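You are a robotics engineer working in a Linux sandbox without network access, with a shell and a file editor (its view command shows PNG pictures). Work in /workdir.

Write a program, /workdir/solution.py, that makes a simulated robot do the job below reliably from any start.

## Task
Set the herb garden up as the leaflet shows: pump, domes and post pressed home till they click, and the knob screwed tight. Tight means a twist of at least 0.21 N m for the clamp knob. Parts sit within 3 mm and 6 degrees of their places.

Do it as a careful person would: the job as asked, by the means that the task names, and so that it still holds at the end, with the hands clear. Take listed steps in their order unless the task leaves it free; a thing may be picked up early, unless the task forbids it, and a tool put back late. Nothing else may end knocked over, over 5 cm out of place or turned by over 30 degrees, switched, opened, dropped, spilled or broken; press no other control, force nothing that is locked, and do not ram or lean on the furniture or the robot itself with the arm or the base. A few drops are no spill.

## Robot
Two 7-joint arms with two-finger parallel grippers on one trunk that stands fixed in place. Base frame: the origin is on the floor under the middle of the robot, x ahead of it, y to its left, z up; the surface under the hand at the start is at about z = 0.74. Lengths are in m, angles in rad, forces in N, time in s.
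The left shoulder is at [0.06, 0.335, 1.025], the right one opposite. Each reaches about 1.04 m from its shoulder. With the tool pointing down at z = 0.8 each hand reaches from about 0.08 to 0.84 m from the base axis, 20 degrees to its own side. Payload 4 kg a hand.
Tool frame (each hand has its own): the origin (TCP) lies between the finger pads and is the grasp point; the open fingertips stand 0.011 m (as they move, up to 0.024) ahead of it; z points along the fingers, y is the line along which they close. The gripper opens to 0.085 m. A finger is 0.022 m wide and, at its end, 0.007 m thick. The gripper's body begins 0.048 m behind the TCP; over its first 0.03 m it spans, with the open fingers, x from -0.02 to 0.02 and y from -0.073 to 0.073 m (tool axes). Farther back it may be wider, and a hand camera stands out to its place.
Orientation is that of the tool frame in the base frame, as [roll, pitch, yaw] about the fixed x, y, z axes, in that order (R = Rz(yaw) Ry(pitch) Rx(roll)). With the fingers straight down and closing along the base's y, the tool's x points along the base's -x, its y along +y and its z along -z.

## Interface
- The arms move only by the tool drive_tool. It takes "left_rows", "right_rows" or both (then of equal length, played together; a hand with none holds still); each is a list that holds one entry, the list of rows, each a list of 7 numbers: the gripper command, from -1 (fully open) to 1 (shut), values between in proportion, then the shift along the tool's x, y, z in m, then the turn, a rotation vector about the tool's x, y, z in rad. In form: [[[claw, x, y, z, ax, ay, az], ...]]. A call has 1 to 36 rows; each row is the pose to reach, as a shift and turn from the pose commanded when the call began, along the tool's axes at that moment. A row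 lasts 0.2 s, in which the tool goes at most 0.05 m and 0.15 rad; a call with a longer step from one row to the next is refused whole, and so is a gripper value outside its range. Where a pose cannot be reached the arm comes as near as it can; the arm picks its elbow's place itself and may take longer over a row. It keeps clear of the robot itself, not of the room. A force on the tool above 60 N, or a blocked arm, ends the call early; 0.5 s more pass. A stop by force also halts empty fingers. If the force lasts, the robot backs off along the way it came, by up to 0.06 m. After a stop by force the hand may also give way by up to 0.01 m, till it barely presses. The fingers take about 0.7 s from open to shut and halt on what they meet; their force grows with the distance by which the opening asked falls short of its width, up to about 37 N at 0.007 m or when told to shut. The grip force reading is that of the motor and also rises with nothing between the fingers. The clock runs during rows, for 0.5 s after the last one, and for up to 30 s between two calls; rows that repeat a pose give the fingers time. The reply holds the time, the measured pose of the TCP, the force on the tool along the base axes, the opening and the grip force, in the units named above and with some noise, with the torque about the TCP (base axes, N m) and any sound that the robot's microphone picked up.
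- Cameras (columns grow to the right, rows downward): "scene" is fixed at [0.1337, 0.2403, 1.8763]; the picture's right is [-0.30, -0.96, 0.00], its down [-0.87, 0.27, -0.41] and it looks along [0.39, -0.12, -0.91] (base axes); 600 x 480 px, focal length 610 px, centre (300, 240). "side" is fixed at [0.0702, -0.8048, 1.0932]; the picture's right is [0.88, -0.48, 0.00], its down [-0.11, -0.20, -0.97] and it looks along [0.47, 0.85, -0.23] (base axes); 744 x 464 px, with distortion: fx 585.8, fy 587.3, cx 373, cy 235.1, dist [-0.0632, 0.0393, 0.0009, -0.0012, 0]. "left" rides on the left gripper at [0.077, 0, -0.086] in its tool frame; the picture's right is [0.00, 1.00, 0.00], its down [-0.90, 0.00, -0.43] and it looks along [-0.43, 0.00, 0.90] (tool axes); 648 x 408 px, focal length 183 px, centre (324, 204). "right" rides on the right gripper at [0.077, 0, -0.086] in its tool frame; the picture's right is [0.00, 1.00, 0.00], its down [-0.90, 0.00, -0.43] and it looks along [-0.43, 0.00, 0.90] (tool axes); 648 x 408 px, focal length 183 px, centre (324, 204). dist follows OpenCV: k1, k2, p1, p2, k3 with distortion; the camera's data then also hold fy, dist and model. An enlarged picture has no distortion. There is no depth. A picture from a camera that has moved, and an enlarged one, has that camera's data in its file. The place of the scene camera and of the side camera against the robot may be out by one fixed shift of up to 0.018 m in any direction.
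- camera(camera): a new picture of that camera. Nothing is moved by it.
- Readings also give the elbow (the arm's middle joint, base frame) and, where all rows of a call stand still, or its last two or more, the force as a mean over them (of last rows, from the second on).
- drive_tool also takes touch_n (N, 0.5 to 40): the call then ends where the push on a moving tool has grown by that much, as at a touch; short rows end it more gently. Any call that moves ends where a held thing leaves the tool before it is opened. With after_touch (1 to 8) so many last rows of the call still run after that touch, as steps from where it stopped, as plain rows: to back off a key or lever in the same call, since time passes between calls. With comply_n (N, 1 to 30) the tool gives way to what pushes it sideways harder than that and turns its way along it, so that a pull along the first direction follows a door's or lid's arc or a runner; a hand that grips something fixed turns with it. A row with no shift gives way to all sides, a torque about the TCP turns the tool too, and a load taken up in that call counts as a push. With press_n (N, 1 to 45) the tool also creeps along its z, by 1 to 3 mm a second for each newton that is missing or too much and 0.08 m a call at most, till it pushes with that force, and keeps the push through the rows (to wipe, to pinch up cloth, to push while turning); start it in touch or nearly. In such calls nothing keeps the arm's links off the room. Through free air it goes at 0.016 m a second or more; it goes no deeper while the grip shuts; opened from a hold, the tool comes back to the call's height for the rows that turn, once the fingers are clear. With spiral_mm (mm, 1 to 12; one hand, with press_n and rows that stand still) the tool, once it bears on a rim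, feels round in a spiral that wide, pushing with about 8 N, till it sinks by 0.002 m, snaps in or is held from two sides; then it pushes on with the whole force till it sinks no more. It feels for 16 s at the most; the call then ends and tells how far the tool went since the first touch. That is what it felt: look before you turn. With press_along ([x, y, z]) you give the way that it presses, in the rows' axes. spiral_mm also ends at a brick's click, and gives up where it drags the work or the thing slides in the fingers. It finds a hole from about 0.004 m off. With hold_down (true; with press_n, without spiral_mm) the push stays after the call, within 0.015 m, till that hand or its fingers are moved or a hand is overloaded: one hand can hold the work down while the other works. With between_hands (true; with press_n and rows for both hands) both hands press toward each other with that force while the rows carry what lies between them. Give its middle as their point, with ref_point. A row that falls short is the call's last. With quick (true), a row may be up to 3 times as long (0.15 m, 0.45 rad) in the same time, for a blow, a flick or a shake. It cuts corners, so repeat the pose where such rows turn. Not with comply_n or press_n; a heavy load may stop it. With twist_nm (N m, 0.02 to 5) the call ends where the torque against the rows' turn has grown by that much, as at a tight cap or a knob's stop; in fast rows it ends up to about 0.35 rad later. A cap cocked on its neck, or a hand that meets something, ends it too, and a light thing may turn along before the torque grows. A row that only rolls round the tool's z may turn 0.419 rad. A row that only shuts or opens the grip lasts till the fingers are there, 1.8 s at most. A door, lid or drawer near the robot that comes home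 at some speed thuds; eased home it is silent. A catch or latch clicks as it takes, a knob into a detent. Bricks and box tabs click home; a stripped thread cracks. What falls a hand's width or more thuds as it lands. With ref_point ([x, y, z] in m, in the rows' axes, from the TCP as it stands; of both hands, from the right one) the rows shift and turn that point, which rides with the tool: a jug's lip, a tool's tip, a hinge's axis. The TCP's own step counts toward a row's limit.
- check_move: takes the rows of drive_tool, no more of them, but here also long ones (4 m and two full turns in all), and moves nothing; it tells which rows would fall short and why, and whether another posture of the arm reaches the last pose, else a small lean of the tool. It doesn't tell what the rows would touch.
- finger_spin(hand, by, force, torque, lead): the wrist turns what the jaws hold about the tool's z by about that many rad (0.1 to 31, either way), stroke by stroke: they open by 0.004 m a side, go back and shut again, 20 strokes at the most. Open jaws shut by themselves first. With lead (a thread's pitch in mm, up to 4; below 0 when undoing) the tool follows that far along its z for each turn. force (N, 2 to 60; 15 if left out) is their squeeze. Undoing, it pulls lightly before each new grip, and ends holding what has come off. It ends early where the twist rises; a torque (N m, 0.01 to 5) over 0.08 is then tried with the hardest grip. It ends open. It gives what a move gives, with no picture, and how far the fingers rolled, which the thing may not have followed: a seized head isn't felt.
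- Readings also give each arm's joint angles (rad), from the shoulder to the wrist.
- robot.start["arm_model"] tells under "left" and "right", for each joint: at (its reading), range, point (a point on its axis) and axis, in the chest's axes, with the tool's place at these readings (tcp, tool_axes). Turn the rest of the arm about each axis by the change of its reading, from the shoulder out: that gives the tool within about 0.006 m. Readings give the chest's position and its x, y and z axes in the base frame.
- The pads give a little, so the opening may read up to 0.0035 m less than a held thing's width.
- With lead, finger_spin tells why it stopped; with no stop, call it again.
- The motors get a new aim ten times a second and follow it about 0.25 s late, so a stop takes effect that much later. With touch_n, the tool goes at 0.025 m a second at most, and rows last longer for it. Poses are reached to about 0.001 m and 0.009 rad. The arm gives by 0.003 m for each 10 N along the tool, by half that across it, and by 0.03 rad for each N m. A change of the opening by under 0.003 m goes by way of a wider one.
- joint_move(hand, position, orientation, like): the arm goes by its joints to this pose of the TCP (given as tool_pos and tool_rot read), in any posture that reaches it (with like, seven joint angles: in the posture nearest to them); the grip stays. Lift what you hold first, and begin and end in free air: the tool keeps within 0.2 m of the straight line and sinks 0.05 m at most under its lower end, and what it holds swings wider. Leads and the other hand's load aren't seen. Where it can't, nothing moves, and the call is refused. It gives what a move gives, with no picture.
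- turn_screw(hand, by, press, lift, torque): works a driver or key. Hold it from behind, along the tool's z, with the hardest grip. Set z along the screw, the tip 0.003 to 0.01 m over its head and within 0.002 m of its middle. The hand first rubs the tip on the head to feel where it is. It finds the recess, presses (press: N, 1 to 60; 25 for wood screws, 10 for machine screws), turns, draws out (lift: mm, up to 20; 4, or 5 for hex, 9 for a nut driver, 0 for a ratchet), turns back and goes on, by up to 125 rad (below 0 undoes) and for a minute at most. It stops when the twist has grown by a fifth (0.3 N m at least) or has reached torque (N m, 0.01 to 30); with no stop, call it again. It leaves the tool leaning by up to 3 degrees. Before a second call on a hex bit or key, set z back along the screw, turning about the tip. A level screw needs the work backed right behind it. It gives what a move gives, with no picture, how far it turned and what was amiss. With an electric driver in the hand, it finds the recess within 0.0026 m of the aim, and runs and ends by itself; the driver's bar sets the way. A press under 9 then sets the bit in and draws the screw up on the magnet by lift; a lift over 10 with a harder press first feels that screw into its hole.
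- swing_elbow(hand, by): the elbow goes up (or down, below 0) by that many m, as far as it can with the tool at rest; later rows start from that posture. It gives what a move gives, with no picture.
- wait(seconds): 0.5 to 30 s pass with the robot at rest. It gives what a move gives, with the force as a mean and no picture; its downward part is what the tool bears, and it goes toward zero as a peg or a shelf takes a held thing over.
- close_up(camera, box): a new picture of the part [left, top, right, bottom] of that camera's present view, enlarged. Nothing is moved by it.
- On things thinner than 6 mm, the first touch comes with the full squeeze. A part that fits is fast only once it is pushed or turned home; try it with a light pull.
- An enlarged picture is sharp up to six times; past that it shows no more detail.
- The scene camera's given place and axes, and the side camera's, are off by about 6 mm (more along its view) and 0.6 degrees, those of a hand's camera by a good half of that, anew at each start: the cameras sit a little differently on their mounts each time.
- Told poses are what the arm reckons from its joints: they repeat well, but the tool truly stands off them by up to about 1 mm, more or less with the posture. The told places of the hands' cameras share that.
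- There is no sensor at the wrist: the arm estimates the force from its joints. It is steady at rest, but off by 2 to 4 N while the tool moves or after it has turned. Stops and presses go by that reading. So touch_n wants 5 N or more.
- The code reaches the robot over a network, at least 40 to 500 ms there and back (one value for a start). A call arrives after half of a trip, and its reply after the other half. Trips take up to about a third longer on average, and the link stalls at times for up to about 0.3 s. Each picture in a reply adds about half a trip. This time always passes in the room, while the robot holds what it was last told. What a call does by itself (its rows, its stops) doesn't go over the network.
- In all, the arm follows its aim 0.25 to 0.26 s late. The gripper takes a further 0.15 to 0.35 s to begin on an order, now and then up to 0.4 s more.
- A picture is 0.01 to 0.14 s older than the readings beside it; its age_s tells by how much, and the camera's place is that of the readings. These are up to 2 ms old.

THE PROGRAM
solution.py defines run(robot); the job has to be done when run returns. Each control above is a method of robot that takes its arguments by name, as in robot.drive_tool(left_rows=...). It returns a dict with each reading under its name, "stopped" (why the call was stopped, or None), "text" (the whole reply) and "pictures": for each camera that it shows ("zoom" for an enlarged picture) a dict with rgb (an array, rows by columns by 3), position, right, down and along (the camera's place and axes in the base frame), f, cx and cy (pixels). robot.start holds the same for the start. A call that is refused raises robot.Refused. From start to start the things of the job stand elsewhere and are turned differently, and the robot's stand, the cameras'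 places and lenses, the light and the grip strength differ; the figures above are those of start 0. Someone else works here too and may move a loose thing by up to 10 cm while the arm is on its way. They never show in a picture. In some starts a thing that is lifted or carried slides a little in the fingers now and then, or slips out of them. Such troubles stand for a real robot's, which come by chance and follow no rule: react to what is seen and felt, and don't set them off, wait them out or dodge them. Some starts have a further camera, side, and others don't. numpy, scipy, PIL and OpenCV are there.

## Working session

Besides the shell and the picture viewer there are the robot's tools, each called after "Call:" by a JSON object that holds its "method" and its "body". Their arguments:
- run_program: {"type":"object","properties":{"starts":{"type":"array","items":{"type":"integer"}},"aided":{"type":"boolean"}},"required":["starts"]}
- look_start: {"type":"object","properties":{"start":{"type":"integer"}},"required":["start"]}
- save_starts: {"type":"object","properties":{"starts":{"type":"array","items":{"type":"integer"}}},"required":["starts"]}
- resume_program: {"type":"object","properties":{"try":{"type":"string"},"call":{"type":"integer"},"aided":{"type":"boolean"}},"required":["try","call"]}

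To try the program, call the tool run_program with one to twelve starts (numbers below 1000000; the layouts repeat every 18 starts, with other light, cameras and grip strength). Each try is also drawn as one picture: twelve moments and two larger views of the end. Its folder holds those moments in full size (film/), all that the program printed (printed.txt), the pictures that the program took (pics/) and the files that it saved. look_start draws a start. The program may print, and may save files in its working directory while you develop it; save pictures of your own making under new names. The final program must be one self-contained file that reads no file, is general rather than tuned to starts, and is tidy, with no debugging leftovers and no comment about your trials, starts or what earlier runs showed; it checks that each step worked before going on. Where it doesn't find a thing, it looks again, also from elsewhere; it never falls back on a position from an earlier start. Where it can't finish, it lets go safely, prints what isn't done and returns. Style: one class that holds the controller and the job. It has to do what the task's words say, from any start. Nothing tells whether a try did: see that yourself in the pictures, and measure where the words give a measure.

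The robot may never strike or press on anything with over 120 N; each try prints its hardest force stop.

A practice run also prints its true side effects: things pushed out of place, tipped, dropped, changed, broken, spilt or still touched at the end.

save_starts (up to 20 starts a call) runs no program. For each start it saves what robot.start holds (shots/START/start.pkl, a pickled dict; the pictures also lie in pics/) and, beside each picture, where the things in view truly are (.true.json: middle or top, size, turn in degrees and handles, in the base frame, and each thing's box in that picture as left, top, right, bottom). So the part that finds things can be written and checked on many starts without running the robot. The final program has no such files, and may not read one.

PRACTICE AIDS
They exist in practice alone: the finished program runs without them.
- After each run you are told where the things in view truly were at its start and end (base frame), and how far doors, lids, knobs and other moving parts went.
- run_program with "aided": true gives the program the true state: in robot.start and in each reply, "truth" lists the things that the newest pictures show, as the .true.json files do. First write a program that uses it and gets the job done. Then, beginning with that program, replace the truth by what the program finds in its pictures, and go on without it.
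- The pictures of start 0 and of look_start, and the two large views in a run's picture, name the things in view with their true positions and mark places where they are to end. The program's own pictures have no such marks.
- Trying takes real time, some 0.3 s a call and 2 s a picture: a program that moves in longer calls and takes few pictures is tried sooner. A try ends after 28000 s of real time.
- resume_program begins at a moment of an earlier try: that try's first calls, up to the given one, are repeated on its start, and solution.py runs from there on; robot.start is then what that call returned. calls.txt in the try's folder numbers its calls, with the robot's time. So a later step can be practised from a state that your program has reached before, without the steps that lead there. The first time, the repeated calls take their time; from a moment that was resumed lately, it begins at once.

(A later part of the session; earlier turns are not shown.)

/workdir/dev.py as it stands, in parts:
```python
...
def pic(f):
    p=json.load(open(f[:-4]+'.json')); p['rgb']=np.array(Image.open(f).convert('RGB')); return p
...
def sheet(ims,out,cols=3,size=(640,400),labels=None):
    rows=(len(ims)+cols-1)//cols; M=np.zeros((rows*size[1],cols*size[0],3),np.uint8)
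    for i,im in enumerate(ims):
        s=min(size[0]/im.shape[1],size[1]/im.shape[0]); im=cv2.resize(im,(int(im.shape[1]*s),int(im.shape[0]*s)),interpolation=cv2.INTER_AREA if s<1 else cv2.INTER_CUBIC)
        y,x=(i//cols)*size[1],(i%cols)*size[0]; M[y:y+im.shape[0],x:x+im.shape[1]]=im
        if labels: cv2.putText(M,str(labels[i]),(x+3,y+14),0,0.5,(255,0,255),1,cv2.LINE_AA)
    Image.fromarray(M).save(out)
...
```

Call:
{"method": "run_program", "body": {"starts": [84,85,86,87,88,89,90,91,92,93,94,95]}}

```text
start 84: the program ran to its end; ended at 1008 s after 350 calls; force stops 0; side effects: none; picture: runs/046_start84/film.png
truly, at the start (base frame, m): herb garden tank middle [0.674, 0.089, 0.78], turned 97.0 degrees; planting deck middle [0.519, 0.396, 0.746], turned -133.0 degrees; net basket middle [0.354, -0.107, 0.765], turned -2.0 degrees; basil seed plug middle [0.528, 0.176, 0.769], turned -20.0 degrees; net basket middle [0.717, -0.23, 0.765], turned -31.0 degrees; basil seed plug middle [0.453, -0.054, 0.769], turned 52.0 degrees; net basket middle [0.632, -0.359, 0.765], turned -79.0 degrees; basil seed plug middle [0.59, -0.217, 0.769], turned 15.0 degrees; grow light hood middle [0.719, 0.37, 0.75], turned -96.0 degrees; water pump middle [0.587, -0.113, 0.755], turned -30.0 degrees; grow dome middle [0.677, -0.13, 0.76], turned -16.0 degrees; grow dome middle [0.541, -0.353, 0.76], turned -151.0 degrees; grow dome middle [0.722, -0.333, 0.76], turned -153.0 degrees; lamp post middle [0.846, 0.298, 0.847], turned -65.0 degrees; clamp knob middle [0.524, -0.109, 0.75], turned -111.0 degrees
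truly, at the end (base frame, m): herb garden tank middle [0.657, 0.09, 0.78], turned 97.0 degrees; planting deck middle [0.674, 0.093, 0.814], turned -83.0 degrees; net basket middle [0.666, 0.167, 0.809], turned 36.0 degrees; basil seed plug middle [0.665, 0.168, 0.817], turned -12.0 degrees; net basket middle [0.675, 0.093, 0.809], turned -9.0 degrees; basil seed plug middle [0.675, 0.093, 0.817], turned 28.0 degrees; net basket middle [0.683, 0.018, 0.809], turned -72.0 degrees; basil seed plug middle [0.683, 0.019, 0.817], turned 23.0 degrees; grow light hood middle [0.645, 0.089, 0.965], turned 96.0 degrees; water pump middle [0.679, 0.055, 0.763], turned 97.0 degrees; grow dome middle [0.666, 0.167, 0.843], turned -39.0 degrees; grow dome middle [0.683, 0.018, 0.843], turned -83.0 degrees; grow dome middle [0.675, 0.093, 0.843], turned -130.0 degrees; lamp post middle [0.609, 0.084, 0.887], turned -83.0 degrees; clamp knob middle [0.609, 0.084, 0.985], turned -52.0 degrees
Setback: the fingers did not get hold of the pump
Done: all parts are home and the knob is tight.

start 85: the program ran to its end; ended at 1076 s after 342 calls; force stops 0; side effects: none; picture: runs/046_start85/film.png
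truly, at the start (base frame, m): herb garden tank middle [0.642, 0.074, 0.78], turned -90.0 degrees; planting deck middle [0.467, 0.372, 0.746], turned -54.0 degrees; net basket middle [0.504, 0.156, 0.765], turned -143.0 degrees; basil seed plug middle [0.765, 0.109, 0.769], turned -135.0 degrees; net basket middle [0.607, -0.378, 0.765], turned 77.0 degrees; basil seed plug middle [0.755, -0.11, 0.769], turned 119.0 degrees; net basket middle [0.74, -0.222, 0.765], turned 66.0 degrees; basil seed plug middle [0.814, -0.35, 0.769], turned -155.0 degrees; grow light hood middle [0.733, 0.429, 0.75], turned -5.0 degrees; water pump middle [0.348, 0.145, 0.755], turned -90.0 degrees; grow dome middle [0.409, -0.257, 0.76], turned -11.0 degrees; grow dome middle [0.506, 0.04, 0.76], turned 164.0 degrees; grow dome middle [0.556, -0.273, 0.76], turned 154.0 degrees; lamp post middle [0.696, 0.263, 0.847], turned -80.0 degrees; clamp knob middle [0.619, -0.122, 0.75], turned 87.0 degrees; packing block middle [0.696, 0.263, 0.757], turned -80.0 degrees
truly, at the end (base frame, m): herb garden tank middle [0.586, 0.083, 0.78], turned -89.0 degrees; planting deck middle [0.569, 0.082, 0.814], turned -90.0 degrees; net basket middle [0.568, 0.157, 0.809], turned -142.0 degrees; basil seed plug middle [0.569, 0.156, 0.817], turned -165.0 degrees; net basket middle [0.569, 0.008, 0.809], turned 93.0 degrees; basil seed plug middle [0.569, 0.083, 0.817], turned 135.0 degrees; net basket middle [0.568, 0.083, 0.809], turned 67.0 degrees; basil seed plug middle [0.568, 0.007, 0.817], turned -139.0 degrees; grow light hood middle [0.598, 0.083, 0.965], turned -89.0 degrees; water pump middle [0.568, 0.12, 0.763], turned -90.0 degrees; grow dome middle [0.568, 0.083, 0.843],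 turned 35.0 degrees; grow dome middle [0.568, 0.157, 0.843], turned 120.0 degrees; grow dome middle [0.569, 0.008, 0.843], turned 170.0 degrees; lamp post middle [0.634, 0.084, 0.887], turned -90.0 degrees; clamp knob middle [0.634, 0.084, 0.985], turned 104.0 degrees
Done: all parts are home and the knob is tight.

start 86: the program ran to its end; ended at 1086 s after 358 calls; force stops 0; side effects: none; picture: runs/046_start86/film.png
truly, at the start (base frame, m): herb garden tank middle [0.637, -0.008, 0.78], turned -2.0 degrees; planting deck middle [0.471, 0.4, 0.746], turned -122.0 degrees; net basket middle [0.683, -0.334, 0.765], turned -68.0 degrees; basil seed plug middle [0.573, 0.165, 0.769], turned -157.0 degrees; net basket middle [0.397, -0.037, 0.765], turned 176.0 degrees; basil seed plug middle [0.777, -0.294, 0.769], turned 12.0 degrees; net basket middle [0.52, -0.188, 0.765], turned 55.0 degrees; basil seed plug middle [0.709, -0.231, 0.769], turned -83.0 degrees; grow light hood middle [0.751, 0.425, 0.75], turned -73.0 degrees; water pump middle [0.475, 0.018, 0.755], turned 179.0 degrees; grow dome middle [0.753, 0.112, 0.76], turned -83.0 degrees; grow dome middle [0.666, -0.164, 0.76], turned -10.0 degrees; grow dome middle [0.57, -0.298, 0.76], turned -99.0 degrees; lamp post middle [0.879, 0.241, 0.847], turned -66.0 degrees; clamp knob middle [0.393, 0.076, 0.75], turned -97.0 degrees
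truly, at the end (base frame, m): herb garden tank middle [0.595, -0.027, 0.78], turned -1.0 degrees; planting deck middle [0.596, -0.045, 0.814], turned 179.0 degrees; net basket middle [0.671, -0.046, 0.809], turned -40.0 degrees; basil seed plug middle [0.521, -0.045, 0.817], turned -158.0 degrees; net basket middle [0.521, -0.044, 0.809], turned 175.0 degrees; basil seed plug middle [0.672, -0.046, 0.817], turned 26.0 degrees; net basket middle [0.596, -0.045, 0.809], turned 69.0 degrees; basil seed plug middle [0.596, -0.045, 0.817], turned -84.0 degrees; grow light hood middle [0.595, -0.015, 0.965], turned -1.0 degrees; water pump middle [0.557, -0.044, 0.763], turned 179.0 degrees; grow dome middle [0.521, -0.044, 0.843], turned -84.0 degrees; grow dome middle [0.596, -0.045, 0.843], turned -84.0 degrees; grow dome middle [0.671, -0.046, 0.843], turned -56.0 degrees; lamp post middle [0.595, 0.021, 0.887], turned 179.0 degrees; clamp knob middle [0.595, 0.021, 0.985], turned -142.0 degrees
Done: all parts are home and the knob is tight.

start 87: the program ran to its end; ended at 1098 s after 366 calls; force stops 0; side effects: none; picture: runs/046_start87/film.png
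truly, at the start (base frame, m): herb garden tank middle [0.7, 0.2, 0.78], turned -23.0 degrees; planting deck middle [0.468, 0.412, 0.746], turned 166.0 degrees; net basket middle [0.438, -0.064, 0.765], turned 158.0 degrees; basil seed plug middle [0.731, -0.011, 0.769], turned -159.0 degrees; net basket middle [0.665, -0.332, 0.765], turned 107.0 degrees; basil seed plug middle [0.711, -0.131, 0.769], turned -130.0 degrees; net basket middle [0.526, -0.171, 0.765], turned -37.0 degrees; basil seed plug middle [0.524, 0.032, 0.769], turned 8.0 degrees; grow light hood middle [0.689, 0.471, 0.75], turned -88.0 degrees; water pump middle [0.487, 0.193, 0.755], turned 23.0 degrees; grow dome middle [0.789, -0.122, 0.76], turned -112.0 degrees; grow dome middle [0.409, 0.076, 0.76], turned -110.0 degrees; grow dome middle [0.759, -0.272, 0.76], turned -24.0 degrees; lamp post middle [0.802, 0.381, 0.847], turned -98.0 degrees; clamp knob middle [0.578, -0.033, 0.75], turned 51.0 degrees
truly, at the end (base frame, m): herb garden tank middle [0.664, 0.201, 0.78], turned -22.0 degrees; planting deck middle [0.657, 0.184, 0.814], turned 159.0 degrees; net basket middle [0.588, 0.211, 0.809], turned -163.0 degrees; basil seed plug middle [0.658, 0.184, 0.817], turned -102.0 degrees; net basket middle [0.728, 0.157, 0.809], turned 100.0 degrees; basil seed plug middle [0.729, 0.157, 0.817], turned -110.0 degrees; net basket middle [0.657, 0.184, 0.809], turned -39.0 degrees; basil seed plug middle [0.587, 0.211, 0.817], turned 17.0 degrees; grow light hood middle [0.668, 0.212, 0.965], turned -22.0 degrees; water pump middle [0.622, 0.198, 0.763], turned 159.0 degrees; grow dome middle [0.657, 0.184, 0.843], turned -103.0 degrees; grow dome middle [0.588, 0.211, 0.843],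 turned -86.0 degrees; grow dome middle [0.728, 0.157, 0.843], turned 45.0 degrees; lamp post middle [0.681, 0.245, 0.887], turned -111.0 degrees; clamp knob middle [0.681, 0.245, 0.985], turned 90.0 degrees
Setback: the fingers did not get hold of the plug
Done: all parts are home and the knob is tight.

start 88: the program ran to its end; ended at 1010 s after 358 calls; force stops 0; side effects: none; picture: runs/046_start88/film.png
truly, at the start (base frame, m): herb garden tank middle [0.666, 0.118, 0.78], turned -6.0 degrees; planting deck middle [0.43, 0.38, 0.746], turned 5.0 degrees; net basket middle [0.449, -0.112, 0.765], turned -156.0 degrees; basil seed plug middle [0.477, -0.021, 0.769], turned -58.0 degrees; net basket middle [0.477, -0.21, 0.765], turned -131.0 degrees; basil seed plug middle [0.553, -0.016, 0.769], turned -88.0 degrees; net basket middle [0.506, -0.366, 0.765], turned -48.0 degrees; basil seed plug middle [0.641, -0.4, 0.769], turned -124.0 degrees; grow light hood middle [0.694, 0.434, 0.75], turned 6.0 degrees; water pump middle [0.666, -0.075, 0.755], turned -144.0 degrees; grow dome middle [0.771, -0.041, 0.76], turned 29.0 degrees; grow dome middle [0.701, -0.247, 0.76], turned -107.0 degrees; grow dome middle [0.791, -0.189, 0.76], turned -172.0 degrees; lamp post middle [0.676, 0.284, 0.847], turned -94.0 degrees; clamp knob middle [0.515, 0.263, 0.75], turned 40.0 degrees; packing block middle [0.676, 0.284, 0.757], turned -94.0 degrees
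truly, at the end (base frame, m): herb garden tank middle [0.666, 0.118, 0.78], turned -6.0 degrees; planting deck middle [0.664, 0.1, 0.814], turned 174.0 degrees; net basket middle [0.589, 0.108, 0.809], turned -132.0 degrees; basil seed plug middle [0.662, 0.101, 0.817], turned -50.0 degrees; net basket middle [0.663, 0.1, 0.809], turned -107.0 degrees; basil seed plug middle [0.589, 0.109, 0.817], turned -95.0 degrees; net basket middle [0.738, 0.092, 0.809], turned -44.0 degrees; basil seed plug middle [0.738, 0.092, 0.817], turned -115.0 degrees; grow light hood middle [0.668, 0.13, 0.965], turned -6.0 degrees; water pump middle [0.627, 0.104, 0.763], turned 174.0 degrees; grow dome middle [0.589, 0.108, 0.843], turned 37.0 degrees; grow dome middle [0.738, 0.092, 0.843], turned -113.0 degrees; grow dome middle [0.663, 0.1, 0.843], turned -163.0 degrees; lamp post middle [0.671, 0.166, 0.887], turned -96.0 degrees; clamp knob middle [0.671, 0.166, 0.985], turned 111.0 degrees
Setback: the fingers did not get hold of the basket
Done: all parts are home and the knob is tight.

start 89: the program ran to its end; ended at 929 s after 337 calls; force stops 0; side effects: none; picture: runs/046_start89/film.png
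truly, at the start (base frame, m): herb garden tank middle [0.688, 0.26, 0.78], turned -90.0 degrees; planting deck middle [0.432, 0.525, 0.746], turned 20.0 degrees; net basket middle [0.807, 0.255, 0.765], turned 101.0 degrees; basil seed plug middle [0.491, -0.01, 0.769], turned 135.0 degrees; net basket middle [0.557, 0.267, 0.765], turned -165.0 degrees; basil seed plug middle [0.516, 0.062, 0.769], turned -33.0 degrees; net basket middle [0.575, -0.036, 0.765], turned 31.0 degrees; basil seed plug middle [0.778, -0.188, 0.769], turned -103.0 degrees; grow light hood middle [0.775, 0.626, 0.75], turned -97.0 degrees; water pump middle [0.5, 0.389, 0.755], turned -133.0 degrees; grow dome middle [0.362, -0.05, 0.76], turned -140.0 degrees; grow dome middle [0.789, 0.073, 0.76], turned 95.0 degrees; grow dome middle [0.677, 0.019, 0.76], turned -3.0 degrees; lamp post middle [0.736, 0.444, 0.847], turned -77.0 degrees; clamp knob middle [0.462, 0.267, 0.75], turned 59.0 degrees
truly, at the end (base frame, m): herb garden tank middle [0.631, 0.262, 0.78], turned -90.0 degrees; planting deck middle [0.613, 0.263, 0.814], turned -90.0 degrees; net basket middle [0.613, 0.263, 0.809], turned 72.0 degrees; basil seed plug middle [0.613, 0.263, 0.817], turned 166.0 degrees; net basket middle [0.613, 0.338, 0.809], turned -165.0 degrees; basil seed plug middle [0.613, 0.338, 0.817], turned -19.0 degrees; net basket middle [0.613, 0.188, 0.809], turned 47.0 degrees; basil seed plug middle [0.612, 0.188, 0.817], turned -58.0 degrees; grow light hood middle [0.643, 0.262, 0.965], turned -90.0 degrees; water pump middle [0.613, 0.3, 0.763], turned -90.0 degrees; grow dome middle [0.613, 0.188, 0.843], turned -94.0 degrees; grow dome middle [0.613, 0.338, 0.843], turned 80.0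 degrees; grow dome middle [0.613, 0.263, 0.843], turned -33.0 degrees; lamp post middle [0.679, 0.263, 0.887], turned -90.0 degrees; clamp knob middle [0.679, 0.263, 0.985], turned 77.0 degrees
Done: all parts are home and the knob is tight.

start 90: the program ran to its end; ended at 994 s after 342 calls; force stops 0; side effects: none; picture: runs/046_start90/film.png
truly, at the start (base frame, m): herb garden tank middle [0.664, 0.054, 0.78], turned -110.0 degrees; planting deck middle [0.439, 0.265, 0.746], turned -105.0 degrees; net basket middle [0.426, -0.295, 0.765], turned 106.0 degrees; basil seed plug middle [0.716, -0.123, 0.769], turned -72.0 degrees; net basket middle [0.499, -0.051, 0.765], turned -159.0 degrees; basil seed plug middle [0.661, -0.217, 0.769], turned 20.0 degrees; net basket middle [0.393, -0.089, 0.765], turned 159.0 degrees; basil seed plug middle [0.744, -0.195, 0.769], turned -84.0 degrees; grow light hood middle [0.79, 0.466, 0.75], turned 12.0 degrees; water pump middle [0.622, 0.377, 0.755], turned 40.0 degrees; grow dome middle [0.563, -0.15, 0.76], turned 59.0 degrees; grow dome middle [0.448, 0.039, 0.76], turned 65.0 degrees; grow dome middle [0.875, -0.186, 0.76], turned 180.0 degrees; lamp post middle [0.705, 0.262, 0.847], turned -91.0 degrees; clamp knob middle [0.798, -0.122, 0.75], turned -91.0 degrees; packing block middle [0.705, 0.262, 0.757], turned -91.0 degrees
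truly, at the end (base frame, m): herb garden tank middle [0.583, 0.083, 0.78], turned -110.0 degrees; planting deck middle [0.567, 0.089, 0.814], turned -110.0 degrees; net basket middle [0.541, 0.019, 0.809], turned 55.0 degrees; basil seed plug middle [0.592, 0.159, 0.817], turned -48.0 degrees; net basket middle [0.593, 0.159, 0.809], turned 173.0 degrees; basil seed plug middle [0.54, 0.018, 0.817], turned 46.0 degrees; net basket middle [0.567, 0.089, 0.809], turned -176.0 degrees; basil seed plug middle [0.566, 0.089, 0.817], turned -89.0 degrees; grow light hood middle [0.595, 0.079, 0.965], turned -110.0 degrees; water pump middle [0.58, 0.125, 0.763], turned 70.0 degrees; grow dome middle [0.567, 0.089, 0.843], turned 83.0 degrees; grow dome middle [0.593, 0.159, 0.843], turned 104.0 degrees; grow dome middle [0.541, 0.019, 0.843], turned 130.0 degrees; lamp post middle [0.628, 0.067, 0.887], turned -110.0 degrees; clamp knob middle [0.628, 0.067, 0.985], turned -136.0 degrees
Done: all parts are home and the knob is tight.

start 91: the program ran to its end; ended at 1080 s after 376 calls; force stops 0; side effects: none; picture: runs/046_start91/film.png
truly, at the start (base frame, m): herb garden tank middle [0.732, 0.104, 0.78], turned 74.0 degrees; planting deck middle [0.418, 0.284, 0.746], turned -115.0 degrees; net basket middle [0.632, -0.254, 0.765], turned -133.0 degrees; basil seed plug middle [0.536, 0.122, 0.769], turned 164.0 degrees; net basket middle [0.373, -0.036, 0.765], turned -47.0 degrees; basil seed plug middle [0.873, -0.329, 0.769], turned -135.0 degrees; net basket middle [0.749, -0.233, 0.765], turned -175.0 degrees; basil seed plug middle [0.669, -0.144, 0.769], turned -57.0 degrees; grow light hood middle [0.692, 0.419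, 0.75], turned -79.0 degrees; water pump middle [0.574, 0.004, 0.755], turned -105.0 degrees; grow dome middle [0.579, -0.082, 0.76], turned 18.0 degrees; grow dome middle [0.781, -0.38, 0.76], turned 117.0 degrees; grow dome middle [0.493, -0.271, 0.76], turned 7.0 degrees; lamp post middle [0.822, 0.344, 0.847], turned -93.0 degrees; clamp knob middle [0.719, -0.086, 0.75], turned 0.0 degrees
truly, at the end (base frame, m): herb garden tank middle [0.675, 0.113, 0.78], turned 85.0 degrees; planting deck middle [0.693, 0.112, 0.814], turned -96.0 degrees; net basket middle [0.686, 0.037, 0.809], turned -93.0 degrees; basil seed plug middle [0.7, 0.188, 0.817], turned 128.0 degrees; net basket middle [0.7, 0.187, 0.809], turned -84.0 degrees; basil seed plug middle [0.686, 0.038, 0.817], turned -125.0 degrees; net basket middle [0.693, 0.112, 0.809], turned -166.0 degrees; basil seed plug middle [0.693, 0.112, 0.817], turned -33.0 degrees; grow light hood middle [0.663, 0.115, 0.965], turned 85.0 degrees; water pump middle [0.69, 0.074, 0.763], turned -96.0 degrees; grow dome middle [0.7, 0.187, 0.843], turned -4.0 degrees; grow dome middle [0.686, 0.037, 0.843], turned 113.0 degrees; grow dome middle [0.693, 0.112, 0.843], turned 17.0 degrees; lamp post middle [0.627, 0.118, 0.887], turned -95.0 degrees; clamp knob middle [0.627, 0.118, 0.985], turned -58.0 degrees
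Done: all parts are home and the knob is tight.

start 92: the program ran to its end; ended at 1073 s after 380 calls; force stops 0; side effects: none; picture: runs/046_start92/film.png
truly, at the start (base frame, m): herb garden tank middle [0.715, 0.24, 0.78], turned -92.0 degrees; planting deck middle [0.476, 0.422, 0.746], turned 94.0 degrees; net basket middle [0.705, -0.244, 0.765], turned 32.0 degrees; basil seed plug middle [0.512, 0.203, 0.769], turned 106.0 degrees; net basket middle [0.494, 0.106, 0.765], turned 159.0 degrees; basil seed plug middle [0.82, -0.022, 0.769], turned -59.0 degrees; net basket middle [0.521, -0.254, 0.765], turned -136.0 degrees; basil seed plug middle [0.481, -0.016, 0.769], turned 90.0 degrees; grow light hood middle [0.744, 0.538, 0.75], turned -84.0 degrees; water pump middle [0.593, 0.151, 0.755], turned 39.0 degrees; grow dome middle [0.671, -0.066, 0.76], turned -173.0 degrees; grow dome middle [0.694, 0.052, 0.76], turned 10.0 degrees; grow dome middle [0.733, -0.155, 0.76], turned 15.0 degrees; lamp post middle [0.88, 0.441, 0.847], turned -58.0 degrees; clamp knob middle [0.834, 0.222, 0.75], turned -34.0 degrees
truly, at the end (base frame, m): herb garden tank middle [0.625, 0.238, 0.78], turned -91.0 degrees; planting deck middle [0.607, 0.238, 0.814], turned 89.0 degrees; net basket middle [0.606, 0.238, 0.809], turned 106.0 degrees; basil seed plug middle [0.608, 0.313, 0.817], turned 120.0 degrees; net basket middle [0.608, 0.313, 0.809], turned 173.0 degrees; basil seed plug middle [0.604, 0.163, 0.817], turned -30.0 degrees; net basket middle [0.605, 0.163, 0.809], turned -143.0 degrees; basil seed plug middle [0.606, 0.238, 0.817], turned 118.0 degrees; grow light hood middle [0.637, 0.238, 0.965], turned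 -92.0 degrees; water pump middle [0.607, 0.276, 0.763], turned 89.0 degrees; grow dome middle [0.606, 0.238, 0.843], turned -174.0 degrees; grow dome middle [0.608, 0.313, 0.843], turned 53.0 degrees; grow dome middle [0.605, 0.163, 0.843], turned 15.0 degrees; lamp post middle [0.673, 0.237, 0.887], turned 179.0 degrees; clamp knob middle [0.673, 0.237, 0.985], turned -22.0 degrees
Done: all parts are home and the knob is tight.

start 93: the program ran to its end; ended at 1118 s after 360 calls; force stops 0; side effects: none; picture: runs/046_start93/film.png
truly, at the start (base frame, m): herb garden tank middle [0.716, 0.056, 0.78], turned -99.0 degrees; planting deck middle [0.511, 0.417, 0.746], turned -88.0 degrees; net basket middle [0.688, -0.133, 0.765], turned -110.0 degrees; basil seed plug middle [0.776, -0.128, 0.769], turned -82.0 degrees; net basket middle [0.649, -0.258, 0.765], turned -47.0 degrees; basil seed plug middle [0.559, -0.238, 0.769], turned -64.0 degrees; net basket middle [0.695, -0.411, 0.765], turned 40.0 degrees; basil seed plug middle [0.492, -0.426, 0.769], turned 66.0 degrees; grow light hood middle [0.655, 0.379, 0.75], turned -85.0 degrees; water pump middle [0.393, -0.104, 0.755], turned -159.0 degrees; grow dome middle [0.776, -0.221, 0.76], turned -168.0 degrees; grow dome middle [0.575, -0.148, 0.76], turned -95.0 degrees; grow dome middle [0.369, -0.233, 0.76], turned 102.0 degrees; lamp post middle [0.797, 0.27, 0.847], turned -86.0 degrees; clamp knob middle [0.572, 0.166, 0.75], turned 77.0 degrees
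truly, at the end (base frame, m): herb garden tank middle [0.58, 0.079, 0.78], turned -99.0 degrees; planting deck middle [0.562, 0.082, 0.814], turned -99.0 degrees; net basket middle [0.573, 0.156, 0.809], turned -87.0 degrees; basil seed plug middle [0.573, 0.156, 0.817], turned -61.0 degrees; net basket middle [0.562, 0.081, 0.809], turned 5.0 degrees; basil seed plug middle [0.562, 0.082, 0.817], turned -44.0 degrees; net basket middle [0.551, 0.008, 0.809], turned 57.0 degrees; basil seed plug middle [0.55, 0.009, 0.817], turned 56.0 degrees; grow light hood middle [0.592, 0.077, 0.965], turned -99.0 degrees; water pump middle [0.567, 0.119, 0.763], turned -99.0 degrees; grow dome middle [0.562, 0.081, 0.843], turned -162.0 degrees; grow dome middle [0.573, 0.156, 0.843], turned -90.0 degrees; grow dome middle [0.551, 0.008, 0.843], turned -173.0 degrees; lamp post middle [0.627, 0.072, 0.887], turned -98.0 degrees; clamp knob middle [0.627, 0.072, 0.985], turned 151.0 degrees
Setback: the fingers did not get hold of the basket
Done: all parts are home and the knob is tight.

start 94: the program ran to its end; ended at 956 s after 330 calls; force stops 0; side effects: none; picture: runs/046_start94/film.png
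truly, at the start (base frame, m): herb garden tank middle [0.721, 0.081, 0.78], turned -83.0 degrees; planting deck middle [0.494, 0.424, 0.746], turned 83.0 degrees; net basket middle [0.571, -0.081, 0.765], turned 51.0 degrees; basil seed plug middle [0.721, -0.219, 0.769], turned -113.0 degrees; net basket middle [0.4, -0.235, 0.765], turned -59.0 degrees; basil seed plug middle [0.485, -0.266, 0.769], turned -157.0 degrees; net basket middle [0.772, -0.346, 0.765], turned -14.0 degrees; basil seed plug middle [0.913, -0.213, 0.769], turned 77.0 degrees; grow light hood middle [0.695, 0.447, 0.75], turned -109.0 degrees; water pump middle [0.526, 0.118, 0.755], turned 94.0 degrees; grow dome middle [0.444, 0.128, 0.76], turned 174.0 degrees; grow dome middle [0.466, -0.121, 0.76], turned -38.0 degrees; grow dome middle [0.782, -0.106, 0.76], turned -39.0 degrees; lamp post middle [0.802, 0.273, 0.847], turned -96.0 degrees; clamp knob middle [0.535, 0.215, 0.75], turned 137.0 degrees; packing block middle [0.802, 0.273, 0.757], turned -96.0 degrees
truly, at the end (base frame, m): herb garden tank middle [0.577, 0.057, 0.78], turned -84.0 degrees; planting deck middle [0.56, 0.054, 0.814], turned 96.0 degrees; net basket middle [0.552, 0.129, 0.809], turned 117.0 degrees; basil seed plug middle [0.559, 0.054, 0.817], turned -77.0 degrees; net basket middle [0.56, 0.055, 0.809], turned -8.0 degrees; basil seed plug middle [0.568, -0.022, 0.817], turned -106.0 degrees; net basket middle [0.568, -0.02, 0.809], turned 7.0 degrees; basil seed plug middle [0.553, 0.128, 0.817], turned 83.0 degrees; grow light hood middle [0.589, 0.058, 0.965], turned -84.0 degrees; water pump middle [0.555, 0.092, 0.763], turned 96.0 degrees; grow dome middle [0.552, 0.129, 0.843], turned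 149.0 degrees; grow dome middle [0.568, -0.02, 0.843], turned -31.0 degrees; grow dome middle [0.56, 0.055, 0.843], turned -31.0 degrees; lamp post middle [0.625, 0.062, 0.887], turned -84.0 degrees; clamp knob middle [0.625, 0.062, 0.985], turned -89.0 degrees
Done: all parts are home and the knob is tight.

start 95: the program ran to its end; ended at 970 s after 326 calls; force stops 0; side effects: none; picture: runs/046_start95/film.png
truly, at the start (base frame, m): herb garden tank middle [0.739, 0.143, 0.78], turned -89.0 degrees; planting deck middle [0.45, 0.421, 0.746], turned 147.0 degrees; net basket middle [0.824, -0.057, 0.765], turned 83.0 degrees; basil seed plug middle [0.46, 0.221, 0.769], turned -60.0 degrees; net basket middle [0.595, -0.051, 0.765], turned -124.0 degrees; basil seed plug middle [0.51, 0.044, 0.769], turned 149.0 degrees; net basket middle [0.422, -0.17, 0.765], turned 163.0 degrees; basil seed plug middle [0.723, -0.184, 0.769], turned 152.0 degrees; grow light hood middle [0.759, 0.483, 0.75], turned -112.0 degrees; water pump middle [0.622, 0.143, 0.755], turned -115.0 degrees; grow dome middle [0.64, -0.245, 0.76], turned -137.0 degrees; grow dome middle [0.766, -0.292, 0.76], turned -38.0 degrees; grow dome middle [0.874, -0.201, 0.76], turned 67.0 degrees; lamp post middle [0.864, 0.276, 0.847], turned -82.0 degrees; clamp knob middle [0.655, -0.122, 0.75], turned 8.0 degrees
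truly, at the end (base frame, m): herb garden tank middle [0.613, 0.165, 0.78], turned -89.0 degrees; planting deck middle [0.596, 0.165, 0.814], turned 91.0 degrees; net basket middle [0.596, 0.165, 0.809], turned 99.0 degrees; basil seed plug middle [0.593, 0.238, 0.817], turned -51.0 degrees; net basket middle [0.594, 0.239, 0.809], turned -138.0 degrees; basil seed plug middle [0.596, 0.164, 0.817], turned 147.0 degrees; net basket middle [0.597, 0.09, 0.809], turned -151.0 degrees; basil seed plug middle [0.597, 0.09, 0.817], turned -163.0 degrees; grow light hood middle [0.625, 0.165, 0.965], turned -89.0 degrees; water pump middle [0.594, 0.202, 0.763], turned -89.0 degrees; grow dome middle [0.596, 0.165, 0.843], turned -122.0 degrees; grow dome middle [0.597, 0.09, 0.843], turned -53.0 degrees; grow dome middle [0.594, 0.239, 0.843], turned 99.0 degrees; lamp post middle [0.661, 0.166, 0.887], turned -89.0 degrees; clamp knob middle [0.661, 0.166, 0.985], turned 13.0 degrees
Done: all parts are home and the knob is tight.
```

```bash
cd /workdir && cp solution.py final_v2.py.txt && cp -r src src_ctx10; head -2 tools/e038.txt; cat tools/endcheck.py; cat > tools/e046.txt <<'E'
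84 657 90 97 674 93 -83 666 167 665 168 675 93 675 93 683 18 683 19 645 89 96 679 55 97 666 167 683 18 675 93 609 84 -83 609 84
85 586 83 -89 569 82 -90 568 157 569 156 569 8 569 83 568 83 568 7 598 83 -89 568 120 -90 568 83 568 157 569 8 634 84 -90 634 84
86 595 -27 -1 596 -45 179 671 -46 521 -45 521 -44 672 -46 596 -45 596 -45 595 -15 -1 557 -44 179 521 -44 596 -45 671 -46 595 21 179 595 21
87 664 201 -22 657 184 159 588 211 658 184 728 157 729 157 657 184 587 211 668 212 -22 622 198 159 657 184 588 211 728 157 681 245 -111 681 245
88 666 118 -6 664 100 174 589 108 662 101 663 100 589 109 738 92 738 92 668 130 -6 627 104 174 589 108 738 92 663 100 671 166 -96 671 166
89 631 262 -90 613 263 -90 613 263 613 263 613 338 613 338 613 188 612 188 643 262 -90 613 300 -90 613 188 613 338 613 263 679 263 -90 679 263
90 583 83 -110 567 89 -110 541 19 592 159 593 159 540 18 567 89 566 89 595 79 -110 580 125 70 567 89 593 159 541 19 628 67 -110 628 67
91 675 113 85 693 112 -96 686 37 700 188 700 187 686 38 693 112 693 112 663 115 85 690 74 -96 700 187 686 37 693 112 627 118 -95 627 118
92 625 238 -91 607 238 89 606 238 608 313 608 313 604 163 605 163 606 238 637 238 -92 607 276 89 606 238 608 313 605 163 673 237 179 673 237
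93 580 79 -99 562 82 -99 573 156 573 156 562 81 562 82 551 8 550 9 592 77 -99 567 119 -99 562 81 573 156 551 8 627 72 -98 627 72
94 577 57 -84 560 54 96 552 129 559 54 560 55 568 -22 568 -20 553 128 589 58 -84 555 92 96 552 129 568 -20 560 55 625 62 -84 625 62
95 613 165 -89 596 165 91 596 165 593 238 594 239 596 164 597 90 597 90 625 165 -89 594 202 -89 596 165 597 90 594 239 661 166 -89 661 166
E
python tools/endcheck.py tools/e046.txt; ls runs/046_start84; for s in 84 87 88 93; do echo $s $(ls runs/046_start$s/pics/*.png | xargs -n1 basename | grep scene); done
```

```text
66 657 90 97 674 92 -83 666 166 665 167 674 93 673 93 683 18 682 19 645 89 97 680 55 -84 666 166 683 18 674 93 610 85 -84 610 85
67 585 74 -89 567 73 -89 566 148 566 148 568 -2 567 73 568 73 567 -2 597 74 -90 566 111 -90 568 73 566 148 568 -2 633 74 -89 633 74
"""Rows: start, tank x y yaw, deck x y yaw, 3x(basket xy, plug xy), hood x y yaw, pump x y yaw, 3x dome xy, post x y yaw, knob xy (mm, degrees)."""
import sys,numpy as np
for line in open(sys.argv[1]):
    v=list(map(float,line.split())); s=int(v.pop(0)); g=lambda n:np.array([v.pop(0) for _ in range(n)])
    tank,deck=g(3),g(3); bp=g(12).reshape(3,2,2); hood,pump=g(3),g(3); domes=g(6).reshape(3,2); post,knob=g(3),g(2); assert not v
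    R=lambda a:np.array([[np.cos(np.radians(a)),-np.sin(np.radians(a))],[np.sin(np.radians(a)),np.cos(np.radians(a))]])
    T=lambda x,y:tank[:2]+R(tank[2])@(x,y-18.1); d=lambda p,Q:min(np.linalg.norm(p[:2]-q) for q in Q); A=lambda a,k:abs((a-tank[2]+180/k)%(360/k)-180/k)
    H=[T(x,0) for x in(-75,0,75)]; HD=[deck[:2]+R(deck[2])@(x,0) for x in(-75,0,75)]
    vs=dict(pump=d(pump,[T(-37.5,0)]),deck=d(deck,[T(0,0)]),bask=max(d(b,H) for b in bp[:,0]),plug=max(d(b,H) for b in bp[:,1]),dome=max(d(b,H) for b in domes),post=d(post,[T(0,66.1)]),hood=d(hood,[T(0,29.9)]),knob=d(knob,[T(0,66.1)]))
    ho=dict(bask=max(d(b,HD) for b in bp[:,0]),plug=max(d(b,bp[:,0]) for b in bp[:,1]),dome=max(d(b,bp[:,0]) for b in domes))
    print(s,'vs tank',*['%s %.1f'%kv for kv in vs.items()],'| vs host',*['%s %.1f'%kv for kv in ho.items()],'| max turn %.0f'%max(A(deck[2],2),A(pump[2],2),A(post[2],4),A(hood[2],1)))
84 vs tank pump 0.5 deck 1.2 bask 1.1 plug 1.7 dome 1.1 post 0.4 hood 0.5 knob 0.4 | vs host bask 1.2 plug 1.4 dome 0.0 | max turn 1
85 vs tank pump 0.8 deck 1.3 bask 1.6 plug 2.9 dome 1.6 post 0.2 hood 0.3 knob 0.2 | vs host bask 1.4 plug 1.4 dome 0.0 | max turn 1
86 vs tank pump 0.5 deck 1.3 bask 1.4 plug 2.4 dome 1.4 post 0.8 hood 0.3 knob 0.8 | vs host bask 0.3 plug 1.0 dome 0.0 | max turn 0
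87 vs tank pump 0.5 deck 0.3 bask 1.5 plug 2.4 dome 1.5 post 1.1 hood 0.4 knob 1.1 | vs host bask 1.0 plug 1.0 dome 0.0 | max turn 1
88 vs tank pump 0.2 deck 0.1 bask 1.1 plug 2.3 dome 1.1 post 0.3 hood 0.8 knob 0.3 | vs host bask 1.0 plug 1.4 dome 0.0 | max turn 0
89 vs tank pump 0.5 deck 1.0 bask 1.0 plug 1.3 dome 1.0 post 1.0 hood 0.2 knob 1.0 | vs host bask 0.0 plug 1.0 dome 0.0 | max turn 0
90 vs tank pump 1.3 deck 1.0 bask 1.5 plug 0.8 dome 1.5 post 0.4 hood 0.9 knob 0.4 | vs host bask 0.6 plug 1.4 dome 0.0 | max turn 0
91 vs tank pump 0.2 deck 0.6 bask 1.0 plug 1.9 dome 1.0 post 0.8 hood 1.0 knob 0.8 | vs host bask 0.9 plug 1.0 dome 0.0 | max turn 1
92 vs tank pump 0.6 deck 0.3 bask 1.0 plug 1.6 dome 1.0 post 0.2 hood 0.3 knob 0.2 | vs host bask 1.0 plug 1.0 dome 0.0 | max turn 1
93 vs tank pump 1.0 deck 0.2 bask 0.9 plug 1.3 dome 0.9 post 0.7 hood 0.4 knob 0.7 | vs host bask 1.0 plug 1.4 dome 0.0 | max turn 1
94 vs tank pump 0.4 deck 1.5 bask 1.3 plug 2.8 dome 1.3 post 0.3 hood 0.4 knob 0.3 | vs host bask 1.0 plug 2.0 dome 0.0 | max turn 0
95 vs tank pump 0.3 deck 1.1 bask 1.1 plug 1.8 dome 1.1 post 0.2 hood 0.3 knob 0.2 | vs host bask 1.2 plug 1.4 dome 0.0 | max turn 0
calls.txt
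film
film.png
pics
printed.txt
solution.py
84 000_scene.png 009_scene.png 038_scene.png 057_scene.png
87 000_scene.png 010_scene.png 039_scene.png 166_scene.png
88 000_scene.png 010_scene.png 039_scene.png 106_scene.png
93 000_scene.png 008_scene.png 037_scene.png 102_scene.png
```

View /workdir/runs/046_start94/film.png

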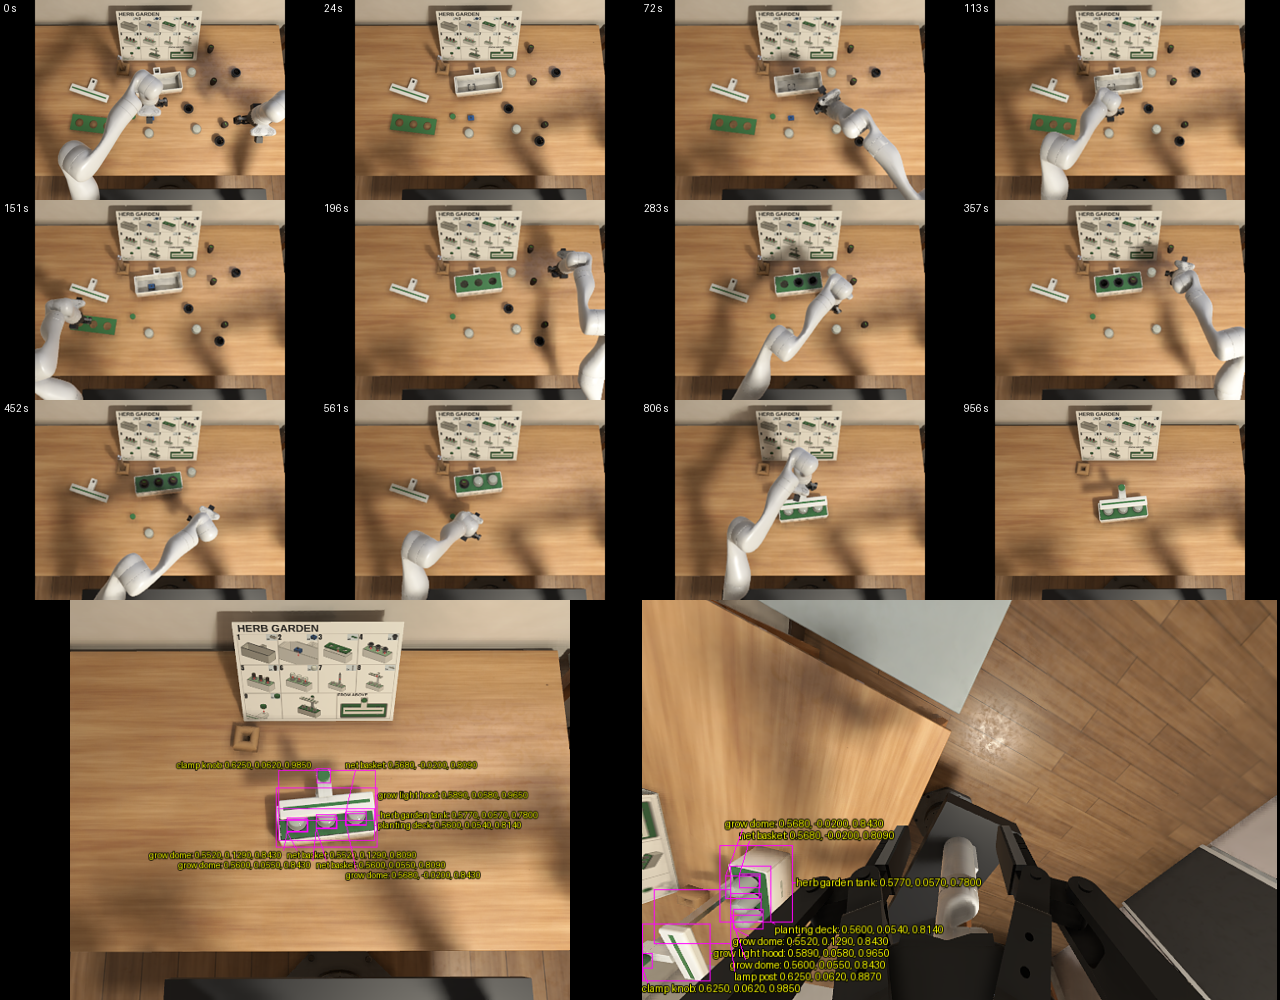

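```bash
cd /workdir && python - <<'E'
exec(open('dev.py').read())
ims=[];L=[]
for s,a,b in ((84,38,57),(87,39,166),(88,39,106),(93,37,102)):
    d=f'runs/046_start{s}/pics/'
    fs=sorted(glob.glob(d+'*.png'),key=lambda f:int(os.path.basename(f).split('_')[0]))
    prev=[f for f in fs if int(os.path.basename(f).split('_')[0])<b][-1]
    for f in (d+'%03d_scene.png'%a,prev,d+'%03d_scene.png'%b):
        im=pic(f)['rgb']
        if 'scene' in f: im=im[90:400,100:600]
        ims.append(im); L.append(f'{s} '+os.path.basename(f))
sheet(ims,'v/s.png',3,(500,312),L)
E
```

```text
(no output)
```

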